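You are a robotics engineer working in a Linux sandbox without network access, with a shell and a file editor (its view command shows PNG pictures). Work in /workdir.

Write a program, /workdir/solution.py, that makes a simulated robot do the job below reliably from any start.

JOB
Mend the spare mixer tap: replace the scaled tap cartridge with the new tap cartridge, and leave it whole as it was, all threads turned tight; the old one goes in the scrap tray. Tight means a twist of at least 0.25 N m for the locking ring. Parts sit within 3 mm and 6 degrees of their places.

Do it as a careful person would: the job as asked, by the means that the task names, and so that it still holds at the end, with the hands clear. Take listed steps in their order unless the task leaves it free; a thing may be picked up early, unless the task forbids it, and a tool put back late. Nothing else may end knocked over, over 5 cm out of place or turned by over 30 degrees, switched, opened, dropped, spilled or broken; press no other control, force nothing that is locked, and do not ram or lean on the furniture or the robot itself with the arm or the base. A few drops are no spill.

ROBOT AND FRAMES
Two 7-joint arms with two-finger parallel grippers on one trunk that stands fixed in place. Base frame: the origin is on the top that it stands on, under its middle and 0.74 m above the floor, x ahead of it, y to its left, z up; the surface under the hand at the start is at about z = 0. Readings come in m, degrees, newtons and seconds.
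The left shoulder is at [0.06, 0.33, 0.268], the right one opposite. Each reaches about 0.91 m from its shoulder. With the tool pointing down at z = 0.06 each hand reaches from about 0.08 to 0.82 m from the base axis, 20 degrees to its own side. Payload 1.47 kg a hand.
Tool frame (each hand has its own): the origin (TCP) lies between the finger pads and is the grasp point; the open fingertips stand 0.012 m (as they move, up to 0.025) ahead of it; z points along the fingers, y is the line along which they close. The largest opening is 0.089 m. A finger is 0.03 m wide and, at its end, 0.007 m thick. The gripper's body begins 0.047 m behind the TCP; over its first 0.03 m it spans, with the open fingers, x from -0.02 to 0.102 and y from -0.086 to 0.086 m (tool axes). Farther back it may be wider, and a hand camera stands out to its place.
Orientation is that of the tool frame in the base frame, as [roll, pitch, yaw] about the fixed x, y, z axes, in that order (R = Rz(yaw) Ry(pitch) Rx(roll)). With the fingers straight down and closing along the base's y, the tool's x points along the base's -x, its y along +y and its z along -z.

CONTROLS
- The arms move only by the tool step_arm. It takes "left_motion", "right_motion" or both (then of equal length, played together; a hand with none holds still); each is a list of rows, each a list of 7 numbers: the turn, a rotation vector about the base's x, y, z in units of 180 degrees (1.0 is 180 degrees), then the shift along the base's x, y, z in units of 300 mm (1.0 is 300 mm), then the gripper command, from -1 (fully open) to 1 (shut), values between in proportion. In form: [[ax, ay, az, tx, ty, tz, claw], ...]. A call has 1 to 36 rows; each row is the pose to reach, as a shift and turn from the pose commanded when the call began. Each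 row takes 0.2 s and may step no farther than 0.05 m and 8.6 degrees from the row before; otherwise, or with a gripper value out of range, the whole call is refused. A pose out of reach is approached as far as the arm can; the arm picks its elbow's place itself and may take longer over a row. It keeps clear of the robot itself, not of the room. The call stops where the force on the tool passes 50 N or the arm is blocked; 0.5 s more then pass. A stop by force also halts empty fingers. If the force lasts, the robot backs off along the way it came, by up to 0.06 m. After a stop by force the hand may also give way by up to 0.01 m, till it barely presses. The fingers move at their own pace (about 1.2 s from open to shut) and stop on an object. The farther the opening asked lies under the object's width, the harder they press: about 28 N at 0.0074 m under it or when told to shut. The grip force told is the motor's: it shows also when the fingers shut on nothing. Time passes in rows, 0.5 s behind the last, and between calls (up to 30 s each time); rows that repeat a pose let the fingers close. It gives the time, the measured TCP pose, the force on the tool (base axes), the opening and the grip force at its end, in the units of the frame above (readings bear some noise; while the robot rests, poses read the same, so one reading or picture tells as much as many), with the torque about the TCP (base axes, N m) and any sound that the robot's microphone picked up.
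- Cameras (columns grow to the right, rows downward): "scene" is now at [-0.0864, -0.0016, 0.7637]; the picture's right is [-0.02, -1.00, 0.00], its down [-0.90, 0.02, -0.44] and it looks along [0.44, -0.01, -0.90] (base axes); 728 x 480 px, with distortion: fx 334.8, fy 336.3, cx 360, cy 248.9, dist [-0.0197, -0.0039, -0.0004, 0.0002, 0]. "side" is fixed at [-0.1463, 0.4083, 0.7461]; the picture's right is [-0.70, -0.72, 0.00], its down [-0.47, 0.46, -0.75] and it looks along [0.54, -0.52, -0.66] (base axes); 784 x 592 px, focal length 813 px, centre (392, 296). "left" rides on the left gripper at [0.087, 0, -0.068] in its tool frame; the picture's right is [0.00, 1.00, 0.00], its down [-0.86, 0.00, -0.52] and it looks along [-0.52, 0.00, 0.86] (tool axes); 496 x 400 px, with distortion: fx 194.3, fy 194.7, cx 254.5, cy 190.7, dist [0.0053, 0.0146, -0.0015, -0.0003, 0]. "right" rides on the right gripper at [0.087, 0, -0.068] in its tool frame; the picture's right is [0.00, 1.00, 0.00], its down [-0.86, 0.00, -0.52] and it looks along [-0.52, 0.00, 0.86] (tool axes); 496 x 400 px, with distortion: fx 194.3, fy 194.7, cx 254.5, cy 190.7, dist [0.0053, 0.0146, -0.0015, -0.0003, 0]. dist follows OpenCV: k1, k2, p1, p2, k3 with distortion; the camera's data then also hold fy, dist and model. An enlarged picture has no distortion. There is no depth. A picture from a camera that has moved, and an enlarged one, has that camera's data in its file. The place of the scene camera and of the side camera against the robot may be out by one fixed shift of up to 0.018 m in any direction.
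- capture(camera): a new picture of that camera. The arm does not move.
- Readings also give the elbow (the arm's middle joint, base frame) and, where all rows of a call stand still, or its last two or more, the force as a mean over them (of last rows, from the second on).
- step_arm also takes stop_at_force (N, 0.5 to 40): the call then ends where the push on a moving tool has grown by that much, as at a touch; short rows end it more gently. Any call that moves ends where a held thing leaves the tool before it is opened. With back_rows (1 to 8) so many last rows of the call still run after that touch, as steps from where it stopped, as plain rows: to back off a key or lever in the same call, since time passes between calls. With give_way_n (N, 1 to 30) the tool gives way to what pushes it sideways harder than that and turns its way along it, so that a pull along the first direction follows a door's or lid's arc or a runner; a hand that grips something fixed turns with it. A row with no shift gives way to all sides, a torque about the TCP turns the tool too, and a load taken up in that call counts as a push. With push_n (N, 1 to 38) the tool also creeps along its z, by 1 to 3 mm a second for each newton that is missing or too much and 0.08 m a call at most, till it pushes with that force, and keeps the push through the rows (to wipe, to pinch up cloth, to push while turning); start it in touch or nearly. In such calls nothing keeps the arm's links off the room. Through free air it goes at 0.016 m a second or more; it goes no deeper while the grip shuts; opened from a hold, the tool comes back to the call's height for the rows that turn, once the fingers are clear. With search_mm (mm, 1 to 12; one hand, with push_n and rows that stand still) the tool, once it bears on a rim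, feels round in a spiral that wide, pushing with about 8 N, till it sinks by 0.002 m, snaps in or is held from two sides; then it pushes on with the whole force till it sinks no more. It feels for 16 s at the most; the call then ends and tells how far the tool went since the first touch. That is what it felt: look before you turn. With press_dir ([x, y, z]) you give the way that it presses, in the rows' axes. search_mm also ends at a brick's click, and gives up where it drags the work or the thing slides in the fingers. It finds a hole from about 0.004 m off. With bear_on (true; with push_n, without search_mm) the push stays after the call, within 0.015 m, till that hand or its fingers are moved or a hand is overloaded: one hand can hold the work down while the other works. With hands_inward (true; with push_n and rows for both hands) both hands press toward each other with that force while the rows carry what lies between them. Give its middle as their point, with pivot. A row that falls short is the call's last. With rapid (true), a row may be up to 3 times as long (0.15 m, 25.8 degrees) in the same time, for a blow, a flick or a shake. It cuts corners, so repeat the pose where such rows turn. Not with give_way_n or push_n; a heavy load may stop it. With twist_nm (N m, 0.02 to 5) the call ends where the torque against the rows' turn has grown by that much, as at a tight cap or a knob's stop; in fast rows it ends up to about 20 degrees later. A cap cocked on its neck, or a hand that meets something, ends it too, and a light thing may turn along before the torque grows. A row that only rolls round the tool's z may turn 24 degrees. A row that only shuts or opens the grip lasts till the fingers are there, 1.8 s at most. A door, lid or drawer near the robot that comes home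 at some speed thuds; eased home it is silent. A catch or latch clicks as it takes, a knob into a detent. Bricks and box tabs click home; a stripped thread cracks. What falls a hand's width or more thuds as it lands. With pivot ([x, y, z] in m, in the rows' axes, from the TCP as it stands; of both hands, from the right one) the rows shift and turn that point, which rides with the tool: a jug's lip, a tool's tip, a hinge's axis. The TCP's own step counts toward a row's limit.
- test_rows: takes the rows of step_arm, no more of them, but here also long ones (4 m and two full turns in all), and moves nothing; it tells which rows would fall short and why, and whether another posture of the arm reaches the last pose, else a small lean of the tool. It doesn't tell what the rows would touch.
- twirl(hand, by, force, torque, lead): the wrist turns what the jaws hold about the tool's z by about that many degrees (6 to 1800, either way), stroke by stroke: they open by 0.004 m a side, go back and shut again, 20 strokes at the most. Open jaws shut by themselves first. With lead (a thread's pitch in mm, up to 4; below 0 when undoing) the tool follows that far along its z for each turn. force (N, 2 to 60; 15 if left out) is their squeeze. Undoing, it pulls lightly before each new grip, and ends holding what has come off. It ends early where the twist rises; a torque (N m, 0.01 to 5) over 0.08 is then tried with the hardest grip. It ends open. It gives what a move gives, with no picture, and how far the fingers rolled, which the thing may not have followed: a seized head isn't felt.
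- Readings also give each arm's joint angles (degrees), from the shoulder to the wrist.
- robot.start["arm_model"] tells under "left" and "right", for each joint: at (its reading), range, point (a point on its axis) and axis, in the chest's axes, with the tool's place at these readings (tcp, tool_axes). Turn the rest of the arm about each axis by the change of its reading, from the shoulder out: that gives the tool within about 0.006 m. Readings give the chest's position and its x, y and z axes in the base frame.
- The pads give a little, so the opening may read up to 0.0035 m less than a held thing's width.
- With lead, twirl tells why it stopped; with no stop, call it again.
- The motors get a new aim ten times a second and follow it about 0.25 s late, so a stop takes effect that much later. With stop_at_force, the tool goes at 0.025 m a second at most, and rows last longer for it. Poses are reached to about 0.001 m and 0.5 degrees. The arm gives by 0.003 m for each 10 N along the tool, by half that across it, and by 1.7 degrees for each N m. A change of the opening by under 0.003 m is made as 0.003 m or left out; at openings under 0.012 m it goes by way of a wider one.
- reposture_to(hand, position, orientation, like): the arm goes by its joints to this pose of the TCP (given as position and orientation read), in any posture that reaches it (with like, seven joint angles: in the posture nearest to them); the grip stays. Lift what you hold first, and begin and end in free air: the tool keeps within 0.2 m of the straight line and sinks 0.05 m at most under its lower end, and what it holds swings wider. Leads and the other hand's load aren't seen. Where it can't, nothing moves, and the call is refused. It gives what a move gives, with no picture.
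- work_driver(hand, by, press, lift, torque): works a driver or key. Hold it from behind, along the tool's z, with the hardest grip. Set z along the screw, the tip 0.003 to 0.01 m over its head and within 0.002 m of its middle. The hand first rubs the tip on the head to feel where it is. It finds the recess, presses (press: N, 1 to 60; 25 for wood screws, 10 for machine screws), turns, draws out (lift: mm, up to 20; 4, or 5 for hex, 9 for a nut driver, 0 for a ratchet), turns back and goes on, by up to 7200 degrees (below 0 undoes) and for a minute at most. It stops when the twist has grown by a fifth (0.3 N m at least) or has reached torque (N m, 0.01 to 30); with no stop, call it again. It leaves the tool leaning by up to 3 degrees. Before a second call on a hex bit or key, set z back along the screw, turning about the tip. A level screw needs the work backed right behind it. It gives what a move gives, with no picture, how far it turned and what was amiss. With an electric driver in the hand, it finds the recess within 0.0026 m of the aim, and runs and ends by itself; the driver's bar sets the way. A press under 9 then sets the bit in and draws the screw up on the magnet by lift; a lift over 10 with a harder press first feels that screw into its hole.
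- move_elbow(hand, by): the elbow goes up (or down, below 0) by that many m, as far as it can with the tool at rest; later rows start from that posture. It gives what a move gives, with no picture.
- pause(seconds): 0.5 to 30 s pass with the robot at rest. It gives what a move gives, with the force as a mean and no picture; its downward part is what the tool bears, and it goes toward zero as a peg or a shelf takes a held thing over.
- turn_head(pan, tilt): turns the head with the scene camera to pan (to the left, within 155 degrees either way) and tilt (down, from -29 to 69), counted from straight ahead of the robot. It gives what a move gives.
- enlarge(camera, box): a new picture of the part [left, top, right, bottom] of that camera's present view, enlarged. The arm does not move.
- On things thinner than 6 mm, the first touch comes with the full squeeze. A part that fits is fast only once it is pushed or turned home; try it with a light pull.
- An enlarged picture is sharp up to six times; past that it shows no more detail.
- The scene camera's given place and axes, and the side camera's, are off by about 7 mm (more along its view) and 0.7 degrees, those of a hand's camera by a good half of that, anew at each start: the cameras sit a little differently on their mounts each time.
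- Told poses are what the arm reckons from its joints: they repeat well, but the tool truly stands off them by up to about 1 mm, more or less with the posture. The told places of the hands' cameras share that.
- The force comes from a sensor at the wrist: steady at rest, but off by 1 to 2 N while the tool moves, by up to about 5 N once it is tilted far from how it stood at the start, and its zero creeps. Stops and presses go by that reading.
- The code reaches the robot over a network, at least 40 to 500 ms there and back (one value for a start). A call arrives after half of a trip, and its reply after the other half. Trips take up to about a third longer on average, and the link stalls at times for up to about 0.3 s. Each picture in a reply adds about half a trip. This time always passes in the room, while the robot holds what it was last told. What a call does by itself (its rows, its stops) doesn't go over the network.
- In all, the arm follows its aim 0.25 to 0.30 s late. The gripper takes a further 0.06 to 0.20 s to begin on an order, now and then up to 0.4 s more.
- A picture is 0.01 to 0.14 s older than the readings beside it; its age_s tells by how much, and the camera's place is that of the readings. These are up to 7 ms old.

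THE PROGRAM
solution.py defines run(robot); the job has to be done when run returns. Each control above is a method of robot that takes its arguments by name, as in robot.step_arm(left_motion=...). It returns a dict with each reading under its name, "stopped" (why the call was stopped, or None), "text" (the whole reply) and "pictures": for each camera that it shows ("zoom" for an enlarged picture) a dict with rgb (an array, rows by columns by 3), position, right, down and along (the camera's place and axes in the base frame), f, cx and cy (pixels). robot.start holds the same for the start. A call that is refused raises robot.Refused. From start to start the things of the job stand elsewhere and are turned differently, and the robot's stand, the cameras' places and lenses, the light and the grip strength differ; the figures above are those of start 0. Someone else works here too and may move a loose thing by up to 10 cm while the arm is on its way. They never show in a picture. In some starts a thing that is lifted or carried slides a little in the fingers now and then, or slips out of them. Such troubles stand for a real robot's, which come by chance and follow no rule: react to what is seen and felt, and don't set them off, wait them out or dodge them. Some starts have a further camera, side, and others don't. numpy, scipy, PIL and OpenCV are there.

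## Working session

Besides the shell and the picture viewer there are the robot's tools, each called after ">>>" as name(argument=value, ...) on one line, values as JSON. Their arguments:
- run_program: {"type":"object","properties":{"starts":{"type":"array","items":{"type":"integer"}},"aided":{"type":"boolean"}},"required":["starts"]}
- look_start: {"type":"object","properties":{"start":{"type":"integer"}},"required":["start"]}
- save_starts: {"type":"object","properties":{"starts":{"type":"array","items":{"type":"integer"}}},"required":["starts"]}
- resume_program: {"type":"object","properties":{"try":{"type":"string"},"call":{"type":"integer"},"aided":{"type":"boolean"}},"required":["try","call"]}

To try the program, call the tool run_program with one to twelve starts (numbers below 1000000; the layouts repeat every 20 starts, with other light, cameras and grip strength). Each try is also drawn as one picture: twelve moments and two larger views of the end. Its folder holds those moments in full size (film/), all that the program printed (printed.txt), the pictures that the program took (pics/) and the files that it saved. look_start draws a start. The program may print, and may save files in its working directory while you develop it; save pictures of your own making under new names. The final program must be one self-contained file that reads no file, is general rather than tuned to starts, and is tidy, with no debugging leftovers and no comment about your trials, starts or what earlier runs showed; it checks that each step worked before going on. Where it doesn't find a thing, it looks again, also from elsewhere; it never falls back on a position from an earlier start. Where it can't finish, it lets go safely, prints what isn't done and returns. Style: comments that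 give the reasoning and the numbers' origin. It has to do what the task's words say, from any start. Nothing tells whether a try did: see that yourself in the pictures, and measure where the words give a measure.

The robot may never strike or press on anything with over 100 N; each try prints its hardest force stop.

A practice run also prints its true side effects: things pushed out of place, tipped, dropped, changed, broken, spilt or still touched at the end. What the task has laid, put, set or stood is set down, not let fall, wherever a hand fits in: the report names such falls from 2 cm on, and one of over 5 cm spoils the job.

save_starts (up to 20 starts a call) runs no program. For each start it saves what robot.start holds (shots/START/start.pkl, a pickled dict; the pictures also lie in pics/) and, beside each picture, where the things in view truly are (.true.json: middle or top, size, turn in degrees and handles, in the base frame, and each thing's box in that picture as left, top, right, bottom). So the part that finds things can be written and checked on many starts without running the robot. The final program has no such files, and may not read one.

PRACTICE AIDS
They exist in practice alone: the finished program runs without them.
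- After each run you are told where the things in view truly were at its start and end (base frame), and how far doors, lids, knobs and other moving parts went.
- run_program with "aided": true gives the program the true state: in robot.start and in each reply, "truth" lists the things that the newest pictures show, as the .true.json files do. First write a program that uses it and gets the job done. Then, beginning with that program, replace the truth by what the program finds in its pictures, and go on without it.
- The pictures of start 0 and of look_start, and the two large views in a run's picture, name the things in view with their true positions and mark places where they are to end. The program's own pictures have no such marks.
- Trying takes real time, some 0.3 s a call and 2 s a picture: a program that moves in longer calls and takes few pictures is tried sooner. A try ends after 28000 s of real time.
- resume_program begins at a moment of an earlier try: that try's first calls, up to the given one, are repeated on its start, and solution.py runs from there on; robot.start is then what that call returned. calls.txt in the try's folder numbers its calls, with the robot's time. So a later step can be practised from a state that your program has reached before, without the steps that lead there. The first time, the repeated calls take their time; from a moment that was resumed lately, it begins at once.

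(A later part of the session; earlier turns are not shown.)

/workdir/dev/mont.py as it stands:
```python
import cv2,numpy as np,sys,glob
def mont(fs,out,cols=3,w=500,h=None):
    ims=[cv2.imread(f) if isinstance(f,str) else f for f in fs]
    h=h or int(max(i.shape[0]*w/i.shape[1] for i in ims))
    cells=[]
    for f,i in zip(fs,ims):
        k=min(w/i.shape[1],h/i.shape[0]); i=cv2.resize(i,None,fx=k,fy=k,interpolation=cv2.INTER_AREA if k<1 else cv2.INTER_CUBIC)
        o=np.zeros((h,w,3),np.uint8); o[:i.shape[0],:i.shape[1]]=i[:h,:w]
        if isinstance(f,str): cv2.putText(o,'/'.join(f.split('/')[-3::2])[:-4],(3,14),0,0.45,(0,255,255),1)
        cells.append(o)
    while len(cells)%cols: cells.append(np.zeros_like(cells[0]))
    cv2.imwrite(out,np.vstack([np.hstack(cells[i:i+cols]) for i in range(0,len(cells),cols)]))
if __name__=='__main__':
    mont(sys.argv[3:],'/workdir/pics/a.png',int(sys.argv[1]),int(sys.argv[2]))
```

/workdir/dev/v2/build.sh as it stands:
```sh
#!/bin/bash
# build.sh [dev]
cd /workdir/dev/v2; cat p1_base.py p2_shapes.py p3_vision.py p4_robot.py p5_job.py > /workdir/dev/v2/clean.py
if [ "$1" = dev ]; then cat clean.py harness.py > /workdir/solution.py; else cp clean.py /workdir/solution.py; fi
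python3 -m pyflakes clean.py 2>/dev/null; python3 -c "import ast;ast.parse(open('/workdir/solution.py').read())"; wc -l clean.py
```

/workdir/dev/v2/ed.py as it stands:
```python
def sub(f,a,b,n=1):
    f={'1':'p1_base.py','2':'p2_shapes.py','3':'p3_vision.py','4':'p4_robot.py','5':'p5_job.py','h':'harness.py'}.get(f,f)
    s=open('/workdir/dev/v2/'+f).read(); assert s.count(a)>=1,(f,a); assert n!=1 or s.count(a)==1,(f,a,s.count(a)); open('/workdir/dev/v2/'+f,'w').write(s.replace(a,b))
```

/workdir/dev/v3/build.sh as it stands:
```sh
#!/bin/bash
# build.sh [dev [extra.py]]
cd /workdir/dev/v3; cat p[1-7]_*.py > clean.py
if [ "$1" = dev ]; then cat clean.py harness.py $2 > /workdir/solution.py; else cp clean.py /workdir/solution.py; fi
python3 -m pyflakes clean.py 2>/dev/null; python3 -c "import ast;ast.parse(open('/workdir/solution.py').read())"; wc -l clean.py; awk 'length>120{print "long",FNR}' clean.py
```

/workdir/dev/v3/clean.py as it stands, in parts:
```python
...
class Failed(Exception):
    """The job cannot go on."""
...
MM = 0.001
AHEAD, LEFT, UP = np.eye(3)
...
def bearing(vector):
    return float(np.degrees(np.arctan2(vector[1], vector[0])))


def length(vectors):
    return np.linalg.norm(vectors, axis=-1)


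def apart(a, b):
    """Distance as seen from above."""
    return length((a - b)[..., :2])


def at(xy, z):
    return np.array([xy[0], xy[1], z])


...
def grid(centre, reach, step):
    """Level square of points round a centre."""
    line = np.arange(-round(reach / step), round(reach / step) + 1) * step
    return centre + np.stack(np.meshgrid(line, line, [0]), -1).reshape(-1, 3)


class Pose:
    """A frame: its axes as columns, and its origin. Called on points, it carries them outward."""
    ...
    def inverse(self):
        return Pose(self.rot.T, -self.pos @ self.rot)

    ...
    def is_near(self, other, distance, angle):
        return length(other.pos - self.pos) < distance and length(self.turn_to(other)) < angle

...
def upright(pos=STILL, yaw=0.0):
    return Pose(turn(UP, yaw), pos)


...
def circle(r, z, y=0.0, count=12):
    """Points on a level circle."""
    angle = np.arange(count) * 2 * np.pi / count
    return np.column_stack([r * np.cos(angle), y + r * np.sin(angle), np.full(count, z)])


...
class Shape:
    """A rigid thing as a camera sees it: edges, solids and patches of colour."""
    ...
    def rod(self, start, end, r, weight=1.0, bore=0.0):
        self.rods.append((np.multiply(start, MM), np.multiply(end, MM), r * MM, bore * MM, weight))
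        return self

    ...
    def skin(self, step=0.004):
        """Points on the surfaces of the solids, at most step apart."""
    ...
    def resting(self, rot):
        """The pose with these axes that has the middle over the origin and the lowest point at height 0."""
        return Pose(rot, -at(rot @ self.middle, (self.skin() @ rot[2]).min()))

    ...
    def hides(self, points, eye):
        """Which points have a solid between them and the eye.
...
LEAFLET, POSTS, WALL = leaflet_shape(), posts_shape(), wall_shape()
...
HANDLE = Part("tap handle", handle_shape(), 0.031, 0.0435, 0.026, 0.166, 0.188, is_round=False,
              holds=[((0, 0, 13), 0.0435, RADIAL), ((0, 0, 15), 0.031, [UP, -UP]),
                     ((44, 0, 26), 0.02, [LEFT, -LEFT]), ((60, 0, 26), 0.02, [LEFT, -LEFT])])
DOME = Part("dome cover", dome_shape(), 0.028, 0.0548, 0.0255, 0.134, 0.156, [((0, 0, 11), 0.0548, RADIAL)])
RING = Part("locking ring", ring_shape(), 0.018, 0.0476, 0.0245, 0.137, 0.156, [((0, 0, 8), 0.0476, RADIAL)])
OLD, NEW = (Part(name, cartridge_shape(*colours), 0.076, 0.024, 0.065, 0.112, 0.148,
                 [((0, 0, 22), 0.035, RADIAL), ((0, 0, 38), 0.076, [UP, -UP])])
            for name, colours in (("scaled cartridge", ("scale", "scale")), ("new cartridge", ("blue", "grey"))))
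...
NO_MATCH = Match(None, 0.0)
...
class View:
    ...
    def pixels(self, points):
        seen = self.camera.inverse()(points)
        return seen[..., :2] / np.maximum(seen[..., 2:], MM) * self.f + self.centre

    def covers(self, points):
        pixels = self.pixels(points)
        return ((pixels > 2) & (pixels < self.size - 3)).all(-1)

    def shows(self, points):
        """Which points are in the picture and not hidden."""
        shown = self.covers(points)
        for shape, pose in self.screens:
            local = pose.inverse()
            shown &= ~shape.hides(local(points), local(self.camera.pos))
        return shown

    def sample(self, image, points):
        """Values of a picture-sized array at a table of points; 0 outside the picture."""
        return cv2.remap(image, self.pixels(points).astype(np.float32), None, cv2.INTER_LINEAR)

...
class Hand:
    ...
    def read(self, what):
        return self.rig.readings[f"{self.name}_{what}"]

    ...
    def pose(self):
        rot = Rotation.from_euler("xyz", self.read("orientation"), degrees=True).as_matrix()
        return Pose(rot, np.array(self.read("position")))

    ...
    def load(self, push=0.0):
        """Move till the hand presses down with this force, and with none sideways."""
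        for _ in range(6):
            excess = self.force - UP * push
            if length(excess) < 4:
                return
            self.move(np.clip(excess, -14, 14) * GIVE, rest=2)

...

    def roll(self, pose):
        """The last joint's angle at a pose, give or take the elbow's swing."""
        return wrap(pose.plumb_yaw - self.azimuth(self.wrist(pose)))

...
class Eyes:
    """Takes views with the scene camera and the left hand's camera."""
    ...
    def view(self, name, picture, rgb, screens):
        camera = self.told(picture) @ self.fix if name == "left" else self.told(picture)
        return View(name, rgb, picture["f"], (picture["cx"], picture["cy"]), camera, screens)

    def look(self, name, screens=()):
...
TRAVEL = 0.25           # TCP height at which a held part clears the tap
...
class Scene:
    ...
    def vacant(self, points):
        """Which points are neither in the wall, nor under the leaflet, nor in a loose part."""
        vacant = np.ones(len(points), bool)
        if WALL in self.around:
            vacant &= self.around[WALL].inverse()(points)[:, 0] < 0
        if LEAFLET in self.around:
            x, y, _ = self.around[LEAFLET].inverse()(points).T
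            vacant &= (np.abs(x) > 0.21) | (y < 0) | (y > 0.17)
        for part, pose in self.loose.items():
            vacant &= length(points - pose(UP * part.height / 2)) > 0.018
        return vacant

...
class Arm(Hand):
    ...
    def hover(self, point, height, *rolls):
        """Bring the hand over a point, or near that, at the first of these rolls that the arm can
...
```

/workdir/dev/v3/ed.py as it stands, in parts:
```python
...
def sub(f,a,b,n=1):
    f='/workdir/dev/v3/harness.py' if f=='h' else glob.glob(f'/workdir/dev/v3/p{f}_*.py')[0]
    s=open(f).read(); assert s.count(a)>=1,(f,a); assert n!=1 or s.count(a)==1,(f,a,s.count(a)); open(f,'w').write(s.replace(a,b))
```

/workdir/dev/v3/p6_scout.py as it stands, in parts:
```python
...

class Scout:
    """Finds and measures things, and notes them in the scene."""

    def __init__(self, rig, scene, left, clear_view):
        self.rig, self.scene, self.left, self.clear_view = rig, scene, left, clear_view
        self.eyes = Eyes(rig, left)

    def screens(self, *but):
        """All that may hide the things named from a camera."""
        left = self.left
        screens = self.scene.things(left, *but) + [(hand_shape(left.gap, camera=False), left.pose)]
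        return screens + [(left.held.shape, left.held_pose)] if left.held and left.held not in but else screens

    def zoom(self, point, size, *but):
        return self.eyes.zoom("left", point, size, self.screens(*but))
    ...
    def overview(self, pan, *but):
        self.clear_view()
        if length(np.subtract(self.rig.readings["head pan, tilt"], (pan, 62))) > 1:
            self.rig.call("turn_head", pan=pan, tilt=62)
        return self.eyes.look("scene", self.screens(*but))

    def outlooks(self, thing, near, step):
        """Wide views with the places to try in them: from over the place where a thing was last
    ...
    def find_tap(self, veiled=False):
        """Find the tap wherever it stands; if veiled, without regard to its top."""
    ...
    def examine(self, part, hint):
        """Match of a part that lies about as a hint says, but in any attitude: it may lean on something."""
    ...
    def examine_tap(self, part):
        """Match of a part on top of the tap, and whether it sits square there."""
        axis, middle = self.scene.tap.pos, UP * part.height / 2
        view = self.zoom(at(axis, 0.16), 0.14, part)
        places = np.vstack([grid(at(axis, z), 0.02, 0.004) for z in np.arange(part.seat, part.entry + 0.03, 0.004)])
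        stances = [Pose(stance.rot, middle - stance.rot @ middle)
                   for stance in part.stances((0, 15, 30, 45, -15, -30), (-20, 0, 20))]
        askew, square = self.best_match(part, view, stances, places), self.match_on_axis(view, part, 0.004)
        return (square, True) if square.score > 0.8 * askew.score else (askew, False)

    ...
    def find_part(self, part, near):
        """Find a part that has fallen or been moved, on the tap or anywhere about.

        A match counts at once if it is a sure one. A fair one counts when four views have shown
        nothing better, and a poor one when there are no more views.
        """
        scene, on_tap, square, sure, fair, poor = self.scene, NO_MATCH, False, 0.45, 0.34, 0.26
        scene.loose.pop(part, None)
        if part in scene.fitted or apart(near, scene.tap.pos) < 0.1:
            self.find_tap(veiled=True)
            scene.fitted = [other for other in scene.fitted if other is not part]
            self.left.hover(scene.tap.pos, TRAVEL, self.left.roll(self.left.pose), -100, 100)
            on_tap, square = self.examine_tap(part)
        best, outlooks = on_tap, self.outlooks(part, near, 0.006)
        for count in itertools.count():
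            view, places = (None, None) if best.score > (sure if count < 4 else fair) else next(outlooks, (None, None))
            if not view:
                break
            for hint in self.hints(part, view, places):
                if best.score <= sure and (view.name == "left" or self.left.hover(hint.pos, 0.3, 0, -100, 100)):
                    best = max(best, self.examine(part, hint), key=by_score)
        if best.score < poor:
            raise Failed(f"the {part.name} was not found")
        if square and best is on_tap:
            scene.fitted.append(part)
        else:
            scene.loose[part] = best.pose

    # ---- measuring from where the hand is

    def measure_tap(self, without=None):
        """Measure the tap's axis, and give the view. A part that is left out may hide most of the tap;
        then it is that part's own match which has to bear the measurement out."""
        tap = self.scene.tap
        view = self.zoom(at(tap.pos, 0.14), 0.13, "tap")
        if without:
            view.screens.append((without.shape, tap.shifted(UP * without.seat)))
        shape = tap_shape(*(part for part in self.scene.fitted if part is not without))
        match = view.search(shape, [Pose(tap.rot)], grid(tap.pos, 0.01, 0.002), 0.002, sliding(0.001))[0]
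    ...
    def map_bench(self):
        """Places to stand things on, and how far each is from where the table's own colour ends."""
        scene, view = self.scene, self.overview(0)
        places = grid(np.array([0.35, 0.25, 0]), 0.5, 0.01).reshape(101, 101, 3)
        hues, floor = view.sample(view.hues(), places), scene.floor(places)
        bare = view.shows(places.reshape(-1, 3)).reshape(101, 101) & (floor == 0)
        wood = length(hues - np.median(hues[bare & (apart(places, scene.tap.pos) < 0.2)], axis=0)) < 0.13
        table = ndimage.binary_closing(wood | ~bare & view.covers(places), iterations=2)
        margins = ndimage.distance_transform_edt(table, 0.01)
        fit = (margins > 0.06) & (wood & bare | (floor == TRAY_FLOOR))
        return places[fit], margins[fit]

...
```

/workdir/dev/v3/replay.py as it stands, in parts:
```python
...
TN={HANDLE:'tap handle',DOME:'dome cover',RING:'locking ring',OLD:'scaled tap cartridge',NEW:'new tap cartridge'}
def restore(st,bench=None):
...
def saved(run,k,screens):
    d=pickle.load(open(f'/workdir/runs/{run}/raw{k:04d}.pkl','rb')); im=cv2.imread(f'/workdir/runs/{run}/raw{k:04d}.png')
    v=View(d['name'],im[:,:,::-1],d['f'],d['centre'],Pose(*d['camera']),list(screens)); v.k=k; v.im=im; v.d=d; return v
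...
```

View /workdir/pics/a.png

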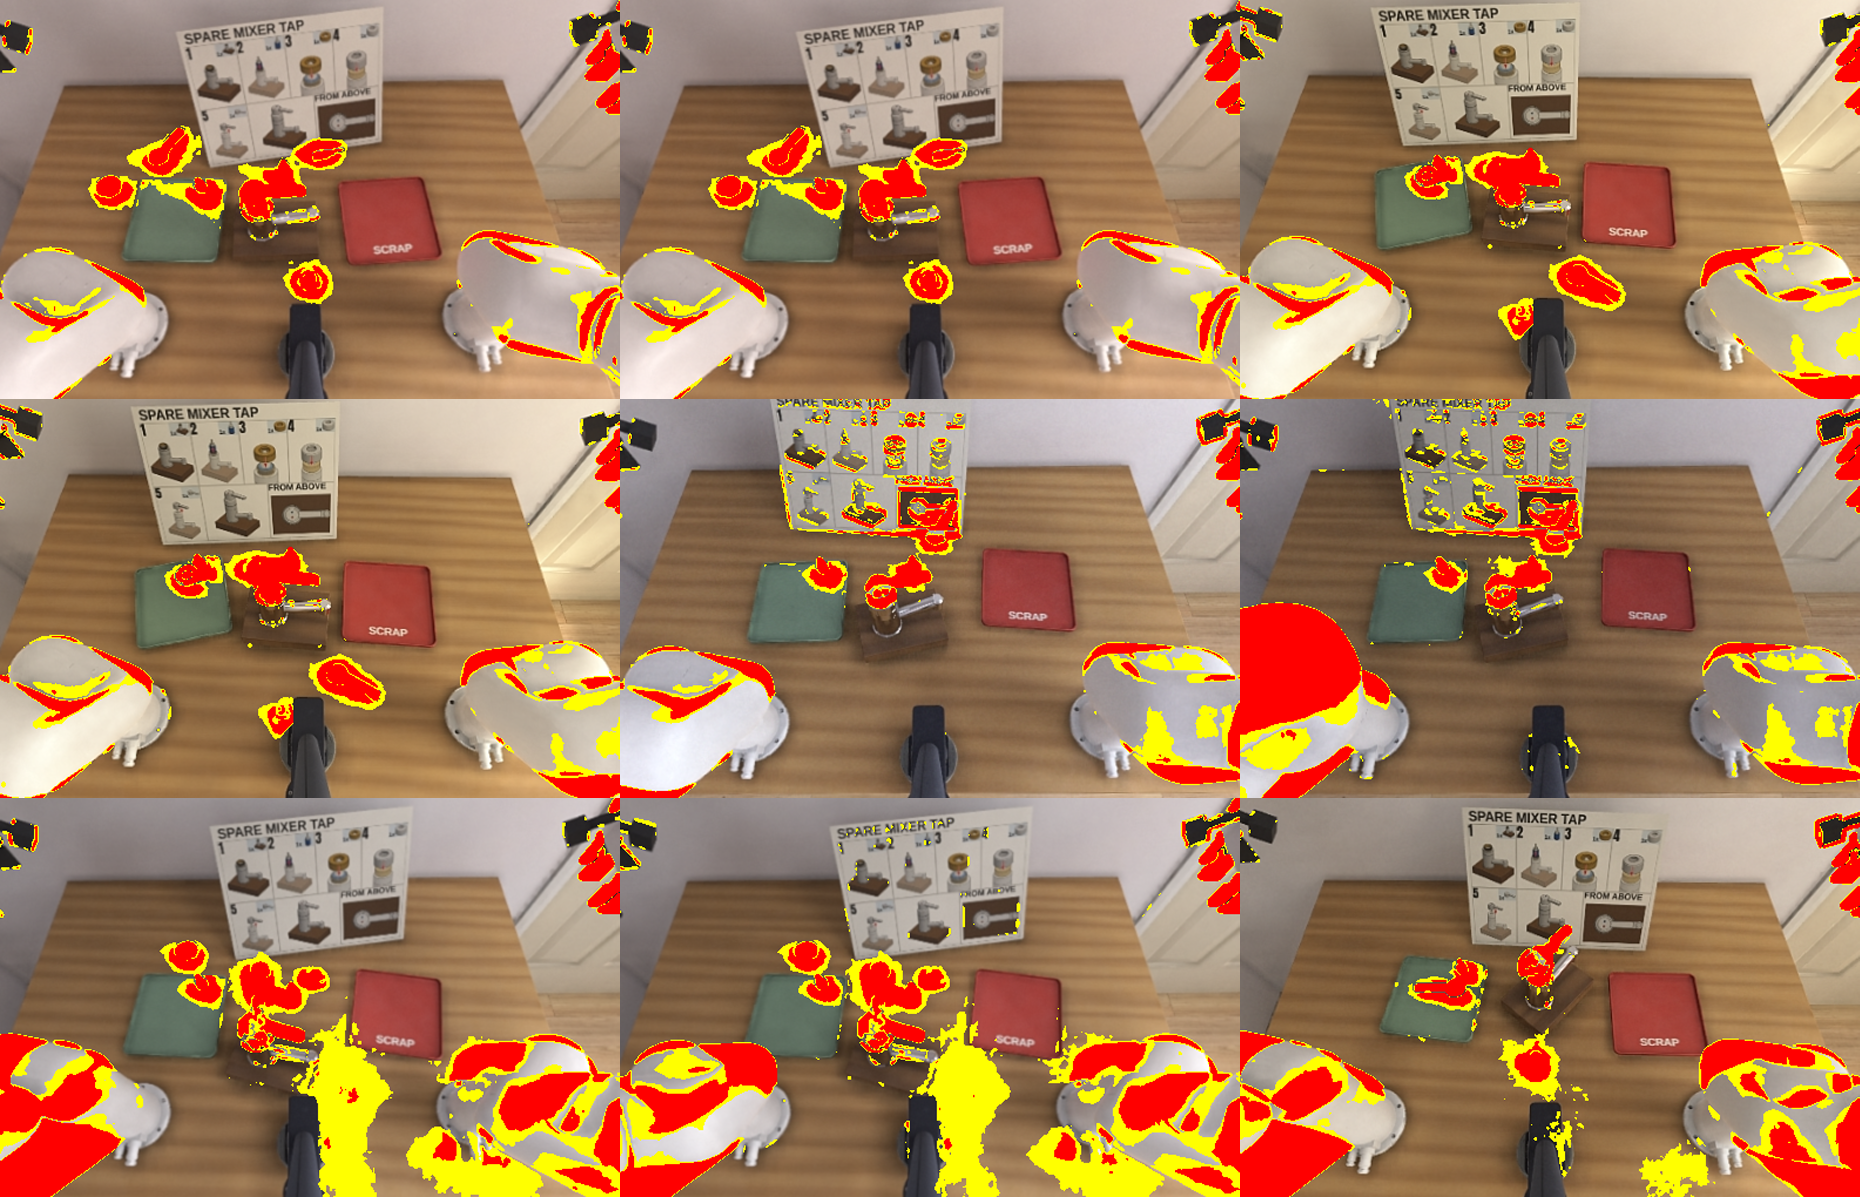

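```bash
cd /workdir/dev/v3; R=/workdir/runs/034_start117; python3 ../mont.py 3 620 $R/v0157.jpg $R/v0161.jpg $R/v0165.jpg $R/v0180.jpg $R/v0186.jpg $R/v0668.jpg;  sed -n '/^DROP tap/,/^174 /p' $R/log.txt | grep -v '^ *\. ' | cut -c1-150 | grep -A4 'examine(' | head -50; sed -n '/^668 fetch/,/^670 regroup/p' $R/log.txt | cut -c1-250
```

```text
    139 examine(tap handle,(444.7,-157.5,21.9|-110.6,90.0))
      ~ v0140 search <(445.1,-169.5,35.3|-97.9,134.3) s=0.75> 2nd 0.60 11.9s
      ~ v0140 search <(427.8,-209.2,27.7|-135.1,61.9) s=0.39> 2nd 0.22 1.3s
      ~ v0140 search <(430.8,-191.8,22.3|-131.4,90.0) s=0.05> 2nd 0.01 0.1s
      -> <(427.8,-209.2,27.7|-135.1,61.9) s=0.39>
    140 examine(tap handle,(441.7,-92.0,21.9|-110.8,90.0))
      ~ v0141 search <(445.1,-169.5,35.1|84.1,134.0) s=0.54> 2nd 0.32 12.8s
      ~ v0141 search <(413.1,-148.5,61.3|-114.6,105.6) s=0.38> 2nd 0.16 1.2s
      ~ v0141 search <(422.0,-150.8,22.3|59.0,90.0) s=0.11> 2nd 0.07 0.1s
      -> <(417.4,-150.6,53.4|61.8,94.9) s=0.27>
    141 examine(tap handle,(403.8,33.5,21.9|37.6,90.0))
      ~ v0142 search <(486.0,41.1,38.1|-133.7,127.6) s=0.41> 2nd 0.27 13.9s
      -> <None s=0.00>
    142 examine(tap handle,(418.0,12.1,21.9|-84.1,90.0))
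      ~ v0143 search <(486.9,-59.9,31.9|96.1,127.6) s=0.53> 2nd 0.44 15.2s
      -> <None s=0.00>
    ~ v0148 search <(304.7,-29.8,58.9|-99.8,90.0) s=0.22> 2nd 0.20 12.2s
    148 examine(tap handle,(304.7,-29.8,58.9|-99.8,90.0))
      ~ v0149 search <(304.8,-35.5,58.6|-98.3,89.0) s=0.23> 2nd 0.23 12.8s
      ~ v0149 search <(306.2,-35.7,101.1|80.3,90.1) s=0.23> 2nd 0.23 1.1s
      ~ v0149 search <(303.1,-60.5,59.3|76.2,90.0) s=0.13> 2nd 0.13 0.1s
      -> <(306.2,-35.7,101.1|80.3,90.1) s=0.23>
    149 examine(tap handle,(308.6,-58.6,58.9|79.7,90.0))
      ~ v0150 search <(301.0,-60.9,15.3|78.7,88.7) s=0.32> 2nd 0.23 17.4s
      ~ v0150 search <(306.9,-18.9,97.0|-91.8,88.9) s=0.21> 2nd 0.20 1.7s
      ~ v0150 search <(315.1,-3.6,59.3|-96.6,90.0) s=0.09> 2nd 0.09 0.2s
      -> <(307.0,-18.1,100.4|-94.6,88.4) s=0.23>
--
    160 examine(tap handle,(455.0,-167.3,31.0|-87.9,180.0))
      ~ v0161 search <(445.6,-244.9,44.3|102.5,93.8) s=0.36> 2nd 0.32 8.1s
      -> <None s=0.00>
    164 examine(tap handle,(436.4,-213.9,21.9|-85.6,90.0))
      ~ v0165 search <(444.7,-228.8,20.4|-91.4,89.2) s=0.33> 2nd 0.31 8.9s
      -> <None s=0.00>
    168 examine(tap handle,(5.1,52.0,21.9|1.9,90.0))
      ~ v0169 search <(45.0,14.1,19.4|175.4,77.5) s=0.18> 2nd 0.16 6.6s
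      ~ v0169 search <(69.2,14.8,17.0|149.7,76.7) s=0.27> 2nd 0.27 0.7s
      ~ v0169 search <(44.1,12.7,22.3|174.0,90.0) s=0.08> 2nd 0.06 0.1s
      -> <(45.0,14.1,19.4|175.4,77.5) s=0.18>
    173 examine(tap handle,(691.6,97.4,21.9|86.8,90.0))
      ~ v0174 search <(715.5,178.9,22.7|-60.2,114.3) s=0.45> 2nd 0.42 7.6s
      -> <None s=0.00>
    ->  FOUND tap handle (427.8,-209.2,27.7|-135.1,61.9)
174 fetch(tap handle)
668 fetch(locking ring)
  668 pick_up(locking ring)
    668 let_tap_go()
    668 l.choose([272],Room,0.065)
    . 669 l (455.5,13.6,330.5|-38.8,179.8) F=[-0.3, -0.2, -0.1] T=-0.01 g=0.0889 t=1986.5 q=[-110, -6, 147, 94, 4, 81, -3]
    . 670 l (329.6,451.0,359.6|-85.6,179.9) F=[0.4, -0.1, 0.2] T=-0.01 g=0.0889 t=1990.9 q=[-126, 60, 140, 123, -35, 106, -66]
    670 r.choose([272],Room,0.065)
    670 nudge(locking ring)
      670 l.choose([<(449.2,-26.1,32.6|180.0,180.0) w=0 use=2 c=-0.02>,<(449.2,65.3,32.6|180.0,180.0) w=0 use=2 c=0.03>],Room,0.065)
      670 r.choose([<(449.2,-26.1,32.6|180.0,180.0) w=0 use=2 c=-0.02>,<(449.2,65.3,32.6|180.0,180.0) w=0 use=2 c=0.03>],Room,0.065)
    !! 670 Mishap: the locking ring lay where no hand could grip it | at (329.6,451.0,359.6|-85.6,179.9) gap 0.0889
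670 regroup(locking ring)
```

View /workdir/pics/a.png

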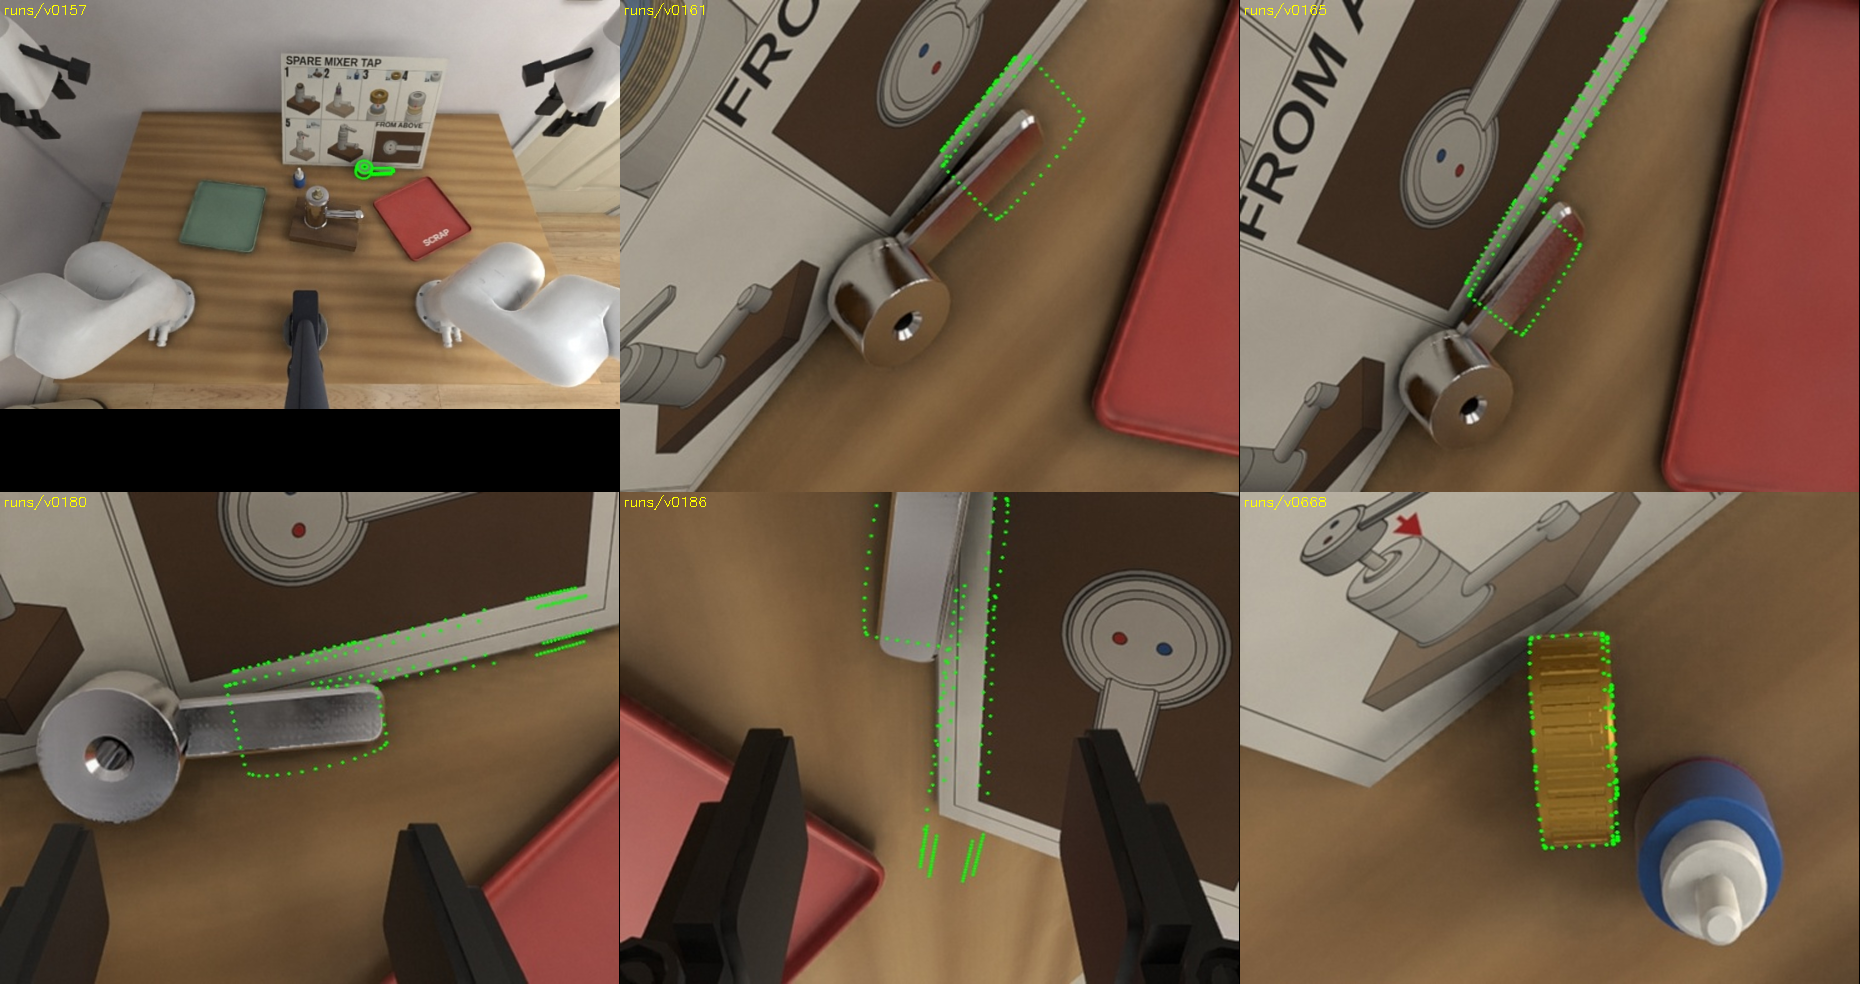

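```bash
cd /workdir/dev; cp -r v3 v3_bak3; cd v3; cat ed.py tt.py; cat > e1.py <<'E'
from ed import sub
sub('5','''            x, y, _ = self.around[LEAFLET].inverse()(points).T
            vacant &= (np.abs(x) > 0.21) | (y < 0) | (y > 0.17)''',
'''            x, y, z = self.around[LEAFLET].inverse()(points).T
            vacant &= (np.abs(x) > 0.21) | (y < 0.51 * z) | (y > 0.17)     # it leans back by 27 degrees''')

sub('6','''class Scout:
    """Finds and measures things, and notes them in the scene."""

    def __init__(self, rig, scene, left, clear_view):
        self.rig, self.scene, self.left, self.clear_view = rig, scene, left, clear_view
        self.eyes = Eyes(rig, left)
''','''class Changes:
    """How a view from the head differs from an earlier one, in the logarithm of brightness.

    Noise stays under 0.1, soft shadows under 0.25. The head camera may be 2 cm out.
    """

    def __init__(self, earlier, view):
        self.earlier, self.view = earlier, view
        off = np.log(cv2.GaussianBlur(view.rgb + 20, (0, 0), 1) / cv2.GaussianBlur(earlier.rgb + 20, (0, 0), 1))
        self.amount = length(off - np.median(off, axis=(0, 1))).astype(np.float32)
        self.nearby = ndimage.maximum_filter(self.amount, 13)

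    def seen(self, points):
        return self.earlier.shows(points) & self.view.shows(points)

    def rule_out(self, part, pose):
        """Whether a good deal of a part in this pose would be in plain sight where nothing has changed."""
        points = pose(part.shape.skin(0.01))
        return np.mean(self.seen(points) & (self.view.sample(self.nearby, points[None])[0] < 0.25)) > 0.3

    def hints(self, part, scene):
        """Rough poses of a part at the three largest changes that no known thing accounts for."""
        places = grid(np.array([0.4, 0.05, 0.02]), 0.6, 0.005)
        known = ndimage.binary_dilation(~self.seen(places).reshape(241, 241), iterations=3)
        changed = (self.view.sample(self.amount, places.reshape(241, 241, 3)) > 0.25) & ~known
        labels = ndimage.label(ndimage.binary_opening(changed, np.ones((3, 3))))[0].ravel() * scene.vacant(places + 0.1 * UP)
        sizes, hints = np.bincount(labels)[1:], []
        for label in np.argsort(-sizes)[:min(3, (sizes > 15).sum())]:
            blob = places[labels == label + 1]
            longest = np.linalg.eigh(np.cov(blob.T))[1][:, 2]
            hints.append(upright(at(blob.mean(0), 0), bearing(longest)) @ part.shape.resting(np.eye(3)))
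        return hints


class Scout:
    """Finds and measures things, and notes them in the scene."""

    def __init__(self, rig, scene, left, clear_view):
        self.rig, self.scene, self.left, self.clear_view = rig, scene, left, clear_view
        self.eyes = Eyes(rig, left)
        self.first = None       # the head's view before anything was touched
''')
E
python3 e1.py; ./build.sh dev >/dev/null; grep -n "def overview" -A6 p6_scout.py; python3 - <<'E'
import pickle
d=pickle.load(open('/workdir/runs/034_start108/raw0205.pkl','rb')); print(d['state']['arms'])
E
```

```text
import glob
def sub(f,a,b,n=1):
    f='/workdir/dev/v3/harness.py' if f=='h' else glob.glob(f'/workdir/dev/v3/p{f}_*.py')[0]
    s=open(f).read(); assert s.count(a)>=1,(f,a); assert n!=1 or s.count(a)==1,(f,a,s.count(a)); open(f,'w').write(s.replace(a,b))

def _run(robot):
    robot.start["pictures"]={n:robot.capture(camera=n)["pictures"][n] for n in("scene","left")}
    job=Job(robot); L=job.left
    def ring():
        r=job.rig.call('capture',camera='left'); t={x['name']:x for x in r.get('truth') or []}
        return [t[n].get('yaw') if n in t else None for n in('locking ring','spare mixer tap')]
    job.scene.tap=upright(at(L.pose.pos,0),-100); L.grip=RING.square_grip(0); print('force',L.read('finger_force'),ring())
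    mv=L.move; tw=[]
    def m(*a,**k):
        r=mv(*a,**k); tw.append(round(L.twist,2)); return r
    L.move=m
    for k in range(4):
        del tw[:]; r=job.tighten(0); print(r,tw[-16:],np.convolve(tw[-16:],np.ones(3)/3).max().round(2),ring(),job.rig.sounds)
58:    def overview(self, pan, *but):
59-        self.clear_view()
60-        if length(np.subtract(self.rig.readings["head pan, tilt"], (pan, 62))) > 1:
61-            self.rig.call("turn_head", pan=pan, tilt=62)
62-        return self.eyes.look("scene", self.screens(*but))
63-
64-    def outlooks(self, thing, near, step):
[{'pose': (array([[ 0.07149701, -0.9974397 , -0.00149129],
       [-0.99743471, -0.07149126, -0.0036065 ],
       [ 0.00349065,  0.00174532, -0.99999238]]), array([0.3301, 0.4504, 0.3591])), 'gap': 0.0888, 'asked': 0.089, 'held': None, 'in_hand': (array([[-0.99998365, -0.00453006, -0.00349065],
       [-0.00452399,  0.99998824, -0.00174532],
       [ 0.00349852, -0.0017295 , -0.99999238]]), array([ 0.00049941, -0.00033406,  0.02669904])), 'grip': ((array([[-0.22733877,  0.97381573,  0.        ],
       [ 0.97381573,  0.22733877,  0.        ],
       [ 0.        ,  0.        , -1.        ]]), array([0.25583556, 0.08360694, 0.192     ])), 0.0435, 0, np.float64(0.0002221460130155033)), 'q': [10.0, -38.9, -22.4, 126.0, -13.7, 90.8, -93.9]}, {'pose': (array([[ 7.32381971e-02,  9.97300806e-01, -5.22190253e-03],
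       [ 9.97314477e-01, -7.32371932e-02,  3.83472551e-04],
       [ 0.00000000e+00, -5.23596383e-03, -9.99986292e-01]]), array([ 0.33  , -0.4503,  0.36  ])), 'gap': 0.0448, 'asked': 0.045, 'held': None, 'in_hand': None, 'grip': None, 'q': [-5.0, -35.9, -12.8, 126.0, -7.5, 89.5, -101.0]}]
```

```bash
cd /workdir/dev/v3; cat > e1.py <<'E'
from ed import sub
sub('3','''    def shows(self, points):
        """Which points are in the picture and not hidden."""
        shown = self.covers(points)
        for shape, pose in self.screens:
            local = pose.inverse()
            shown &= ~shape.hides(local(points), local(self.camera.pos))
        return shown
''','''    def shows(self, points, but=None):
        """Which points are in the picture and not hidden by any thing but this one."""
        shown = self.covers(points)
        for shape, pose in self.screens:
            if shape is not but:
                local = pose.inverse()
                shown &= ~shape.hides(local(points), local(self.camera.pos))
        return shown
''')
sub('4','''    def roll(self, pose):''','''    def limb(self):
        """The upper arm and the forearm as they stand now, on the stout side."""
        shoulder, elbow, wrist = np.divide([self.shoulder, self.read("elbow"), self.wrist(self.pose)], MM)
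        return Shape().rod(shoulder, elbow + 0.2 * (elbow - shoulder), 80, 0).rod(elbow, wrist, 65, 0)

    def roll(self, pose):''')
s=open('p6_scout.py').read(); a=s.index('class Changes:'); b=s.index('class Scout:')
s=s[:a]+'''class Changes:
    """How a view from the head differs from an earlier one, in the logarithm of brightness.

    Noise stays under 0.1 and soft shadows under 0.25; a part that has come gives far more.
    """

    def __init__(self, earlier, view):
        self.earlier, self.view = earlier, view
        off = np.log(cv2.GaussianBlur(view.rgb + 20, (0, 0), 1) / cv2.GaussianBlur(earlier.rgb + 20, (0, 0), 1))
        self.changed = np.float32(length(off - np.median(off, axis=(0, 1))) > 0.25)
        self.nearby = ndimage.maximum_filter(self.changed, 15)      # the camera may be 2 cm, or 7 pixels, out

    def seen(self, points):
        """A part may lean on the leaflet, so that does not count as hiding anything."""
        return self.earlier.shows(points, LEAFLET) & self.view.shows(points, LEAFLET)

    def rule_out(self, part, pose):
        """Whether a good deal of a part in this pose would be in plain sight where nothing has changed."""
        points = pose(part.shape.skin(0.01))
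        return np.mean(self.seen(points) & (self.view.sample(self.nearby, points[None])[0] == 0)) > 0.3

    def hints(self, part, scene):
        """Rough poses of a part at the three largest changes that no known thing accounts for."""
        places, square = grid(np.array([0.4, 0.05, 0.02]), 0.6, 0.005), (241, 241)
        free = ndimage.binary_erosion(self.seen(places).reshape(square), iterations=3)
        free &= scene.vacant(places + 0.1 * UP).reshape(square)
        changed = self.view.sample(self.changed, places.reshape(*square, 3)) > 0.5
        labels = ndimage.label(ndimage.binary_opening(changed & free, np.ones((3, 3))))[0].ravel()
        blobs = sorted((places[labels == label] for label in range(1, labels.max() + 1)), key=len, reverse=True)
        return [upright(at(blob.mean(0), 0), bearing(np.linalg.eigh(np.cov(blob.T))[1][:, 2]))
                @ part.shape.resting(np.eye(3)) for blob in blobs[:3] if len(blob) > 15]


'''+s[b:]
open('p6_scout.py','w').write(s)
sub('6','''        return self.eyes.look("scene", self.screens(*but))''',
'''        return self.eyes.look("scene", self.screens(*but) + [(arm.limb(), upright()) for arm in self.scene.arms])''')
sub('6','''        scene, view = self.scene, self.overview(0)
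''','''        scene, view = self.scene, self.overview(0)
        self.first = view
''')
sub('6','''        places = np.vstack([grid(at(axis, z), 0.02, 0.004) for z in np.arange(part.seat, part.entry + 0.03, 0.004)])
        stances = [Pose(stance.rot, middle - stance.rot @ middle)
                   for stance in part.stances((0, 15, 30, 45, -15, -30), (-20, 0, 20))]
''','''        reach, rolls = (0.028, range(0, 91, 15)) if part.is_round else (0.02, range(-30, 46, 15))
        places = np.vstack([grid(at(axis, z), reach, 0.004) for z in np.arange(part.seat, part.entry + 0.03, 0.004)])
        stances = [Pose(stance.rot, middle - stance.rot @ middle) for stance in part.stances(rolls, (-20, 0, 20))]
''')
s=open('p6_scout.py').read(); a=s.index('        A match counts at once if it is a sure one.'); b=s.index('    # ---- measuring from where')
s=s[:a]+'''        A match counts at once if it is a sure one. A fair one counts when four views have shown
        nothing better, and a poor one when there are no more views. By then the head has seen what
        has changed on the table, which gives more hints and tells against chance matches.
        """
        def merit(match):
            return match.score / (2 if changes and match.pose and changes.rule_out(part, match.pose) else 1)
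        scene, on_tap, square, sure, fair, poor = self.scene, NO_MATCH, False, 0.45, 0.34, 0.26
        scene.loose.pop(part, None)
        if part in scene.fitted or apart(near, scene.tap.pos) < 0.1:
            self.find_tap(veiled=True)
            scene.fitted = [other for other in scene.fitted if other is not part]
            self.left.hover(scene.tap.pos, TRAVEL, self.left.roll(self.left.pose), -100, 100)
            on_tap, square = self.examine_tap(part)
        matches, changes = [on_tap], None
        for count, (view, places) in enumerate(self.outlooks(part, near, 0.006) if on_tap.score <= sure else ()):
            hints = self.hints(part, view, places)
            if not changes and view.camera.is_near(self.first.camera, 0.002, 0.3):
                changes = Changes(self.first, view)
                hints = changes.hints(part, scene) + hints
            for hint in hints:
                if view.name == "left" or self.left.hover(hint.pos, 0.3, 0, -100, 100):
                    matches.append(self.examine(part, hint))
                    if merit(matches[-1]) > sure:
                        break
            if max(map(merit, matches)) > (sure if count < 3 else fair):
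                break
        best = max(matches, key=merit)
        if merit(best) < poor:
            raise Failed(f"the {part.name} was not found")
        if square and best is on_tap:
            scene.fitted.append(part)
        else:
            scene.loose[part] = best.pose

'''+s[b:]
open('p6_scout.py','w').write(s)
E
python3 e1.py; ./build.sh dev; cat > t.py <<'E'
exec(open('/workdir/dev/v3/replay.py').read().split("if __name__=='__main__':\n    a=")[0])
sys.path.insert(0,'/workdir/dev'); from mont import mont
out=[]
for run,k0,k,part in (('034_start100',18,490,OLD),('034_start105',18,596,OLD),('034_start108',18,205,HANDLE),('034_start111',18,562,OLD),('034_start114',18,363,DOME),('034_start117',18,157,HANDLE),('034_start117',18,220,HANDLE),('034_start117',18,664,RING)):
    vs=[]
    for kk,but in((k0,()),(k,(part,))):
        d=pickle.load(open(f'/workdir/runs/{run}/raw{kk:04d}.pkl','rb')); job=restore(d['state'])
        for a in job.scene.arms: job.rig.readings[a.name+'_elbow']=[0.0,0.33*a.side+0.1*a.side,0.54]
        vs.append(saved(run,kk,job.scout.screens(*but)+[(a.limb(),upright()) for a in job.scene.arms]))
    t=time.time(); ch=Changes(*vs); hs=ch.hints(part,job.scene); tr=d['truth'][TN[part]]
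    print(run,k,part.name,tr['centre'],tr.get('yaw'),[(np.round(h(part.shape.middle),3).tolist(),round(h.yaw)) for h in hs],f'{time.time()-t:.1f}s')
    im=vs[1].im.copy(); pl=grid(np.array([0.4,0.05,0.02]),0.6,0.008); px=vs[1].pixels(pl[~ch.seen(pl)]).astype(int)
    for q in px: cv2.circle(im,tuple(map(int,q)),0,(255,0,0))
    for h in hs: cv2.circle(im,tuple(map(int,vs[1].pixels(h(part.shape.middle)))),12,(0,255,0),1)
    out.append(im)
mont(out,'/workdir/pics/a.png',3,640)
E
python3 t.py
```

```text
2050 clean.py
034_start100 490 scaled cartridge [0.452, -0.057, 0.017] -169.0 [([0.434, -0.03, 0.038], -86), ([0.413, 0.322, 0.038], 134), ([0.315, 0.417, 0.038], 116)] 1.8s
034_start105 596 scaled cartridge [0.059, 0.049, 0.038] 143.0 [([-0.057, -0.489, 0.038], -90), ([-0.072, 0.543, 0.038], -105), ([0.379, 0.147, 0.038], -149)] 1.7s
034_start108 205 tap handle [0.515, -0.036, 0.042] -38.0 [([0.468, -0.015, 0.016], -102), ([-0.067, 0.497, 0.016], -97), ([0.523, -0.022, 0.015], -100)] 1.6s
034_start111 562 scaled cartridge [0.197, 0.085, 0.168] -96.0 [([-0.056, 0.501, 0.038], 107), ([0.361, -0.009, 0.038], -98), ([-0.051, -0.506, 0.038], -102)] 1.9s
034_start114 363 dome cover [0.312, 0.025, 0.168] -83.0 [([-0.05, 0.5, 0.014], 101), ([-0.049, -0.472, 0.014], -114), ([0.188, -0.349, 0.014], 123)] 1.7s
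034_start117 157 tap handle [0.453, -0.204, 0.021] -98.0 [([-0.049, 0.511, 0.016], -86), ([0.458, -0.174, 0.016], -85), ([0.181, 0.34, 0.015], -125)] 1.6s
034_start117 220 tap handle [0.453, -0.204, 0.021] -98.0 [([-0.057, 0.535, 0.015], 105), ([0.457, -0.175, 0.016], -87), ([0.181, 0.34, 0.015], -125)] 1.6s
034_start117 664 locking ring [0.457, 0.019, 0.024] -36.0 [([-0.04, -0.48, 0.009], -107), ([0.208, -0.358, 0.009], 126), ([0.457, -0.161, 0.009], -104)] 1.6s
```

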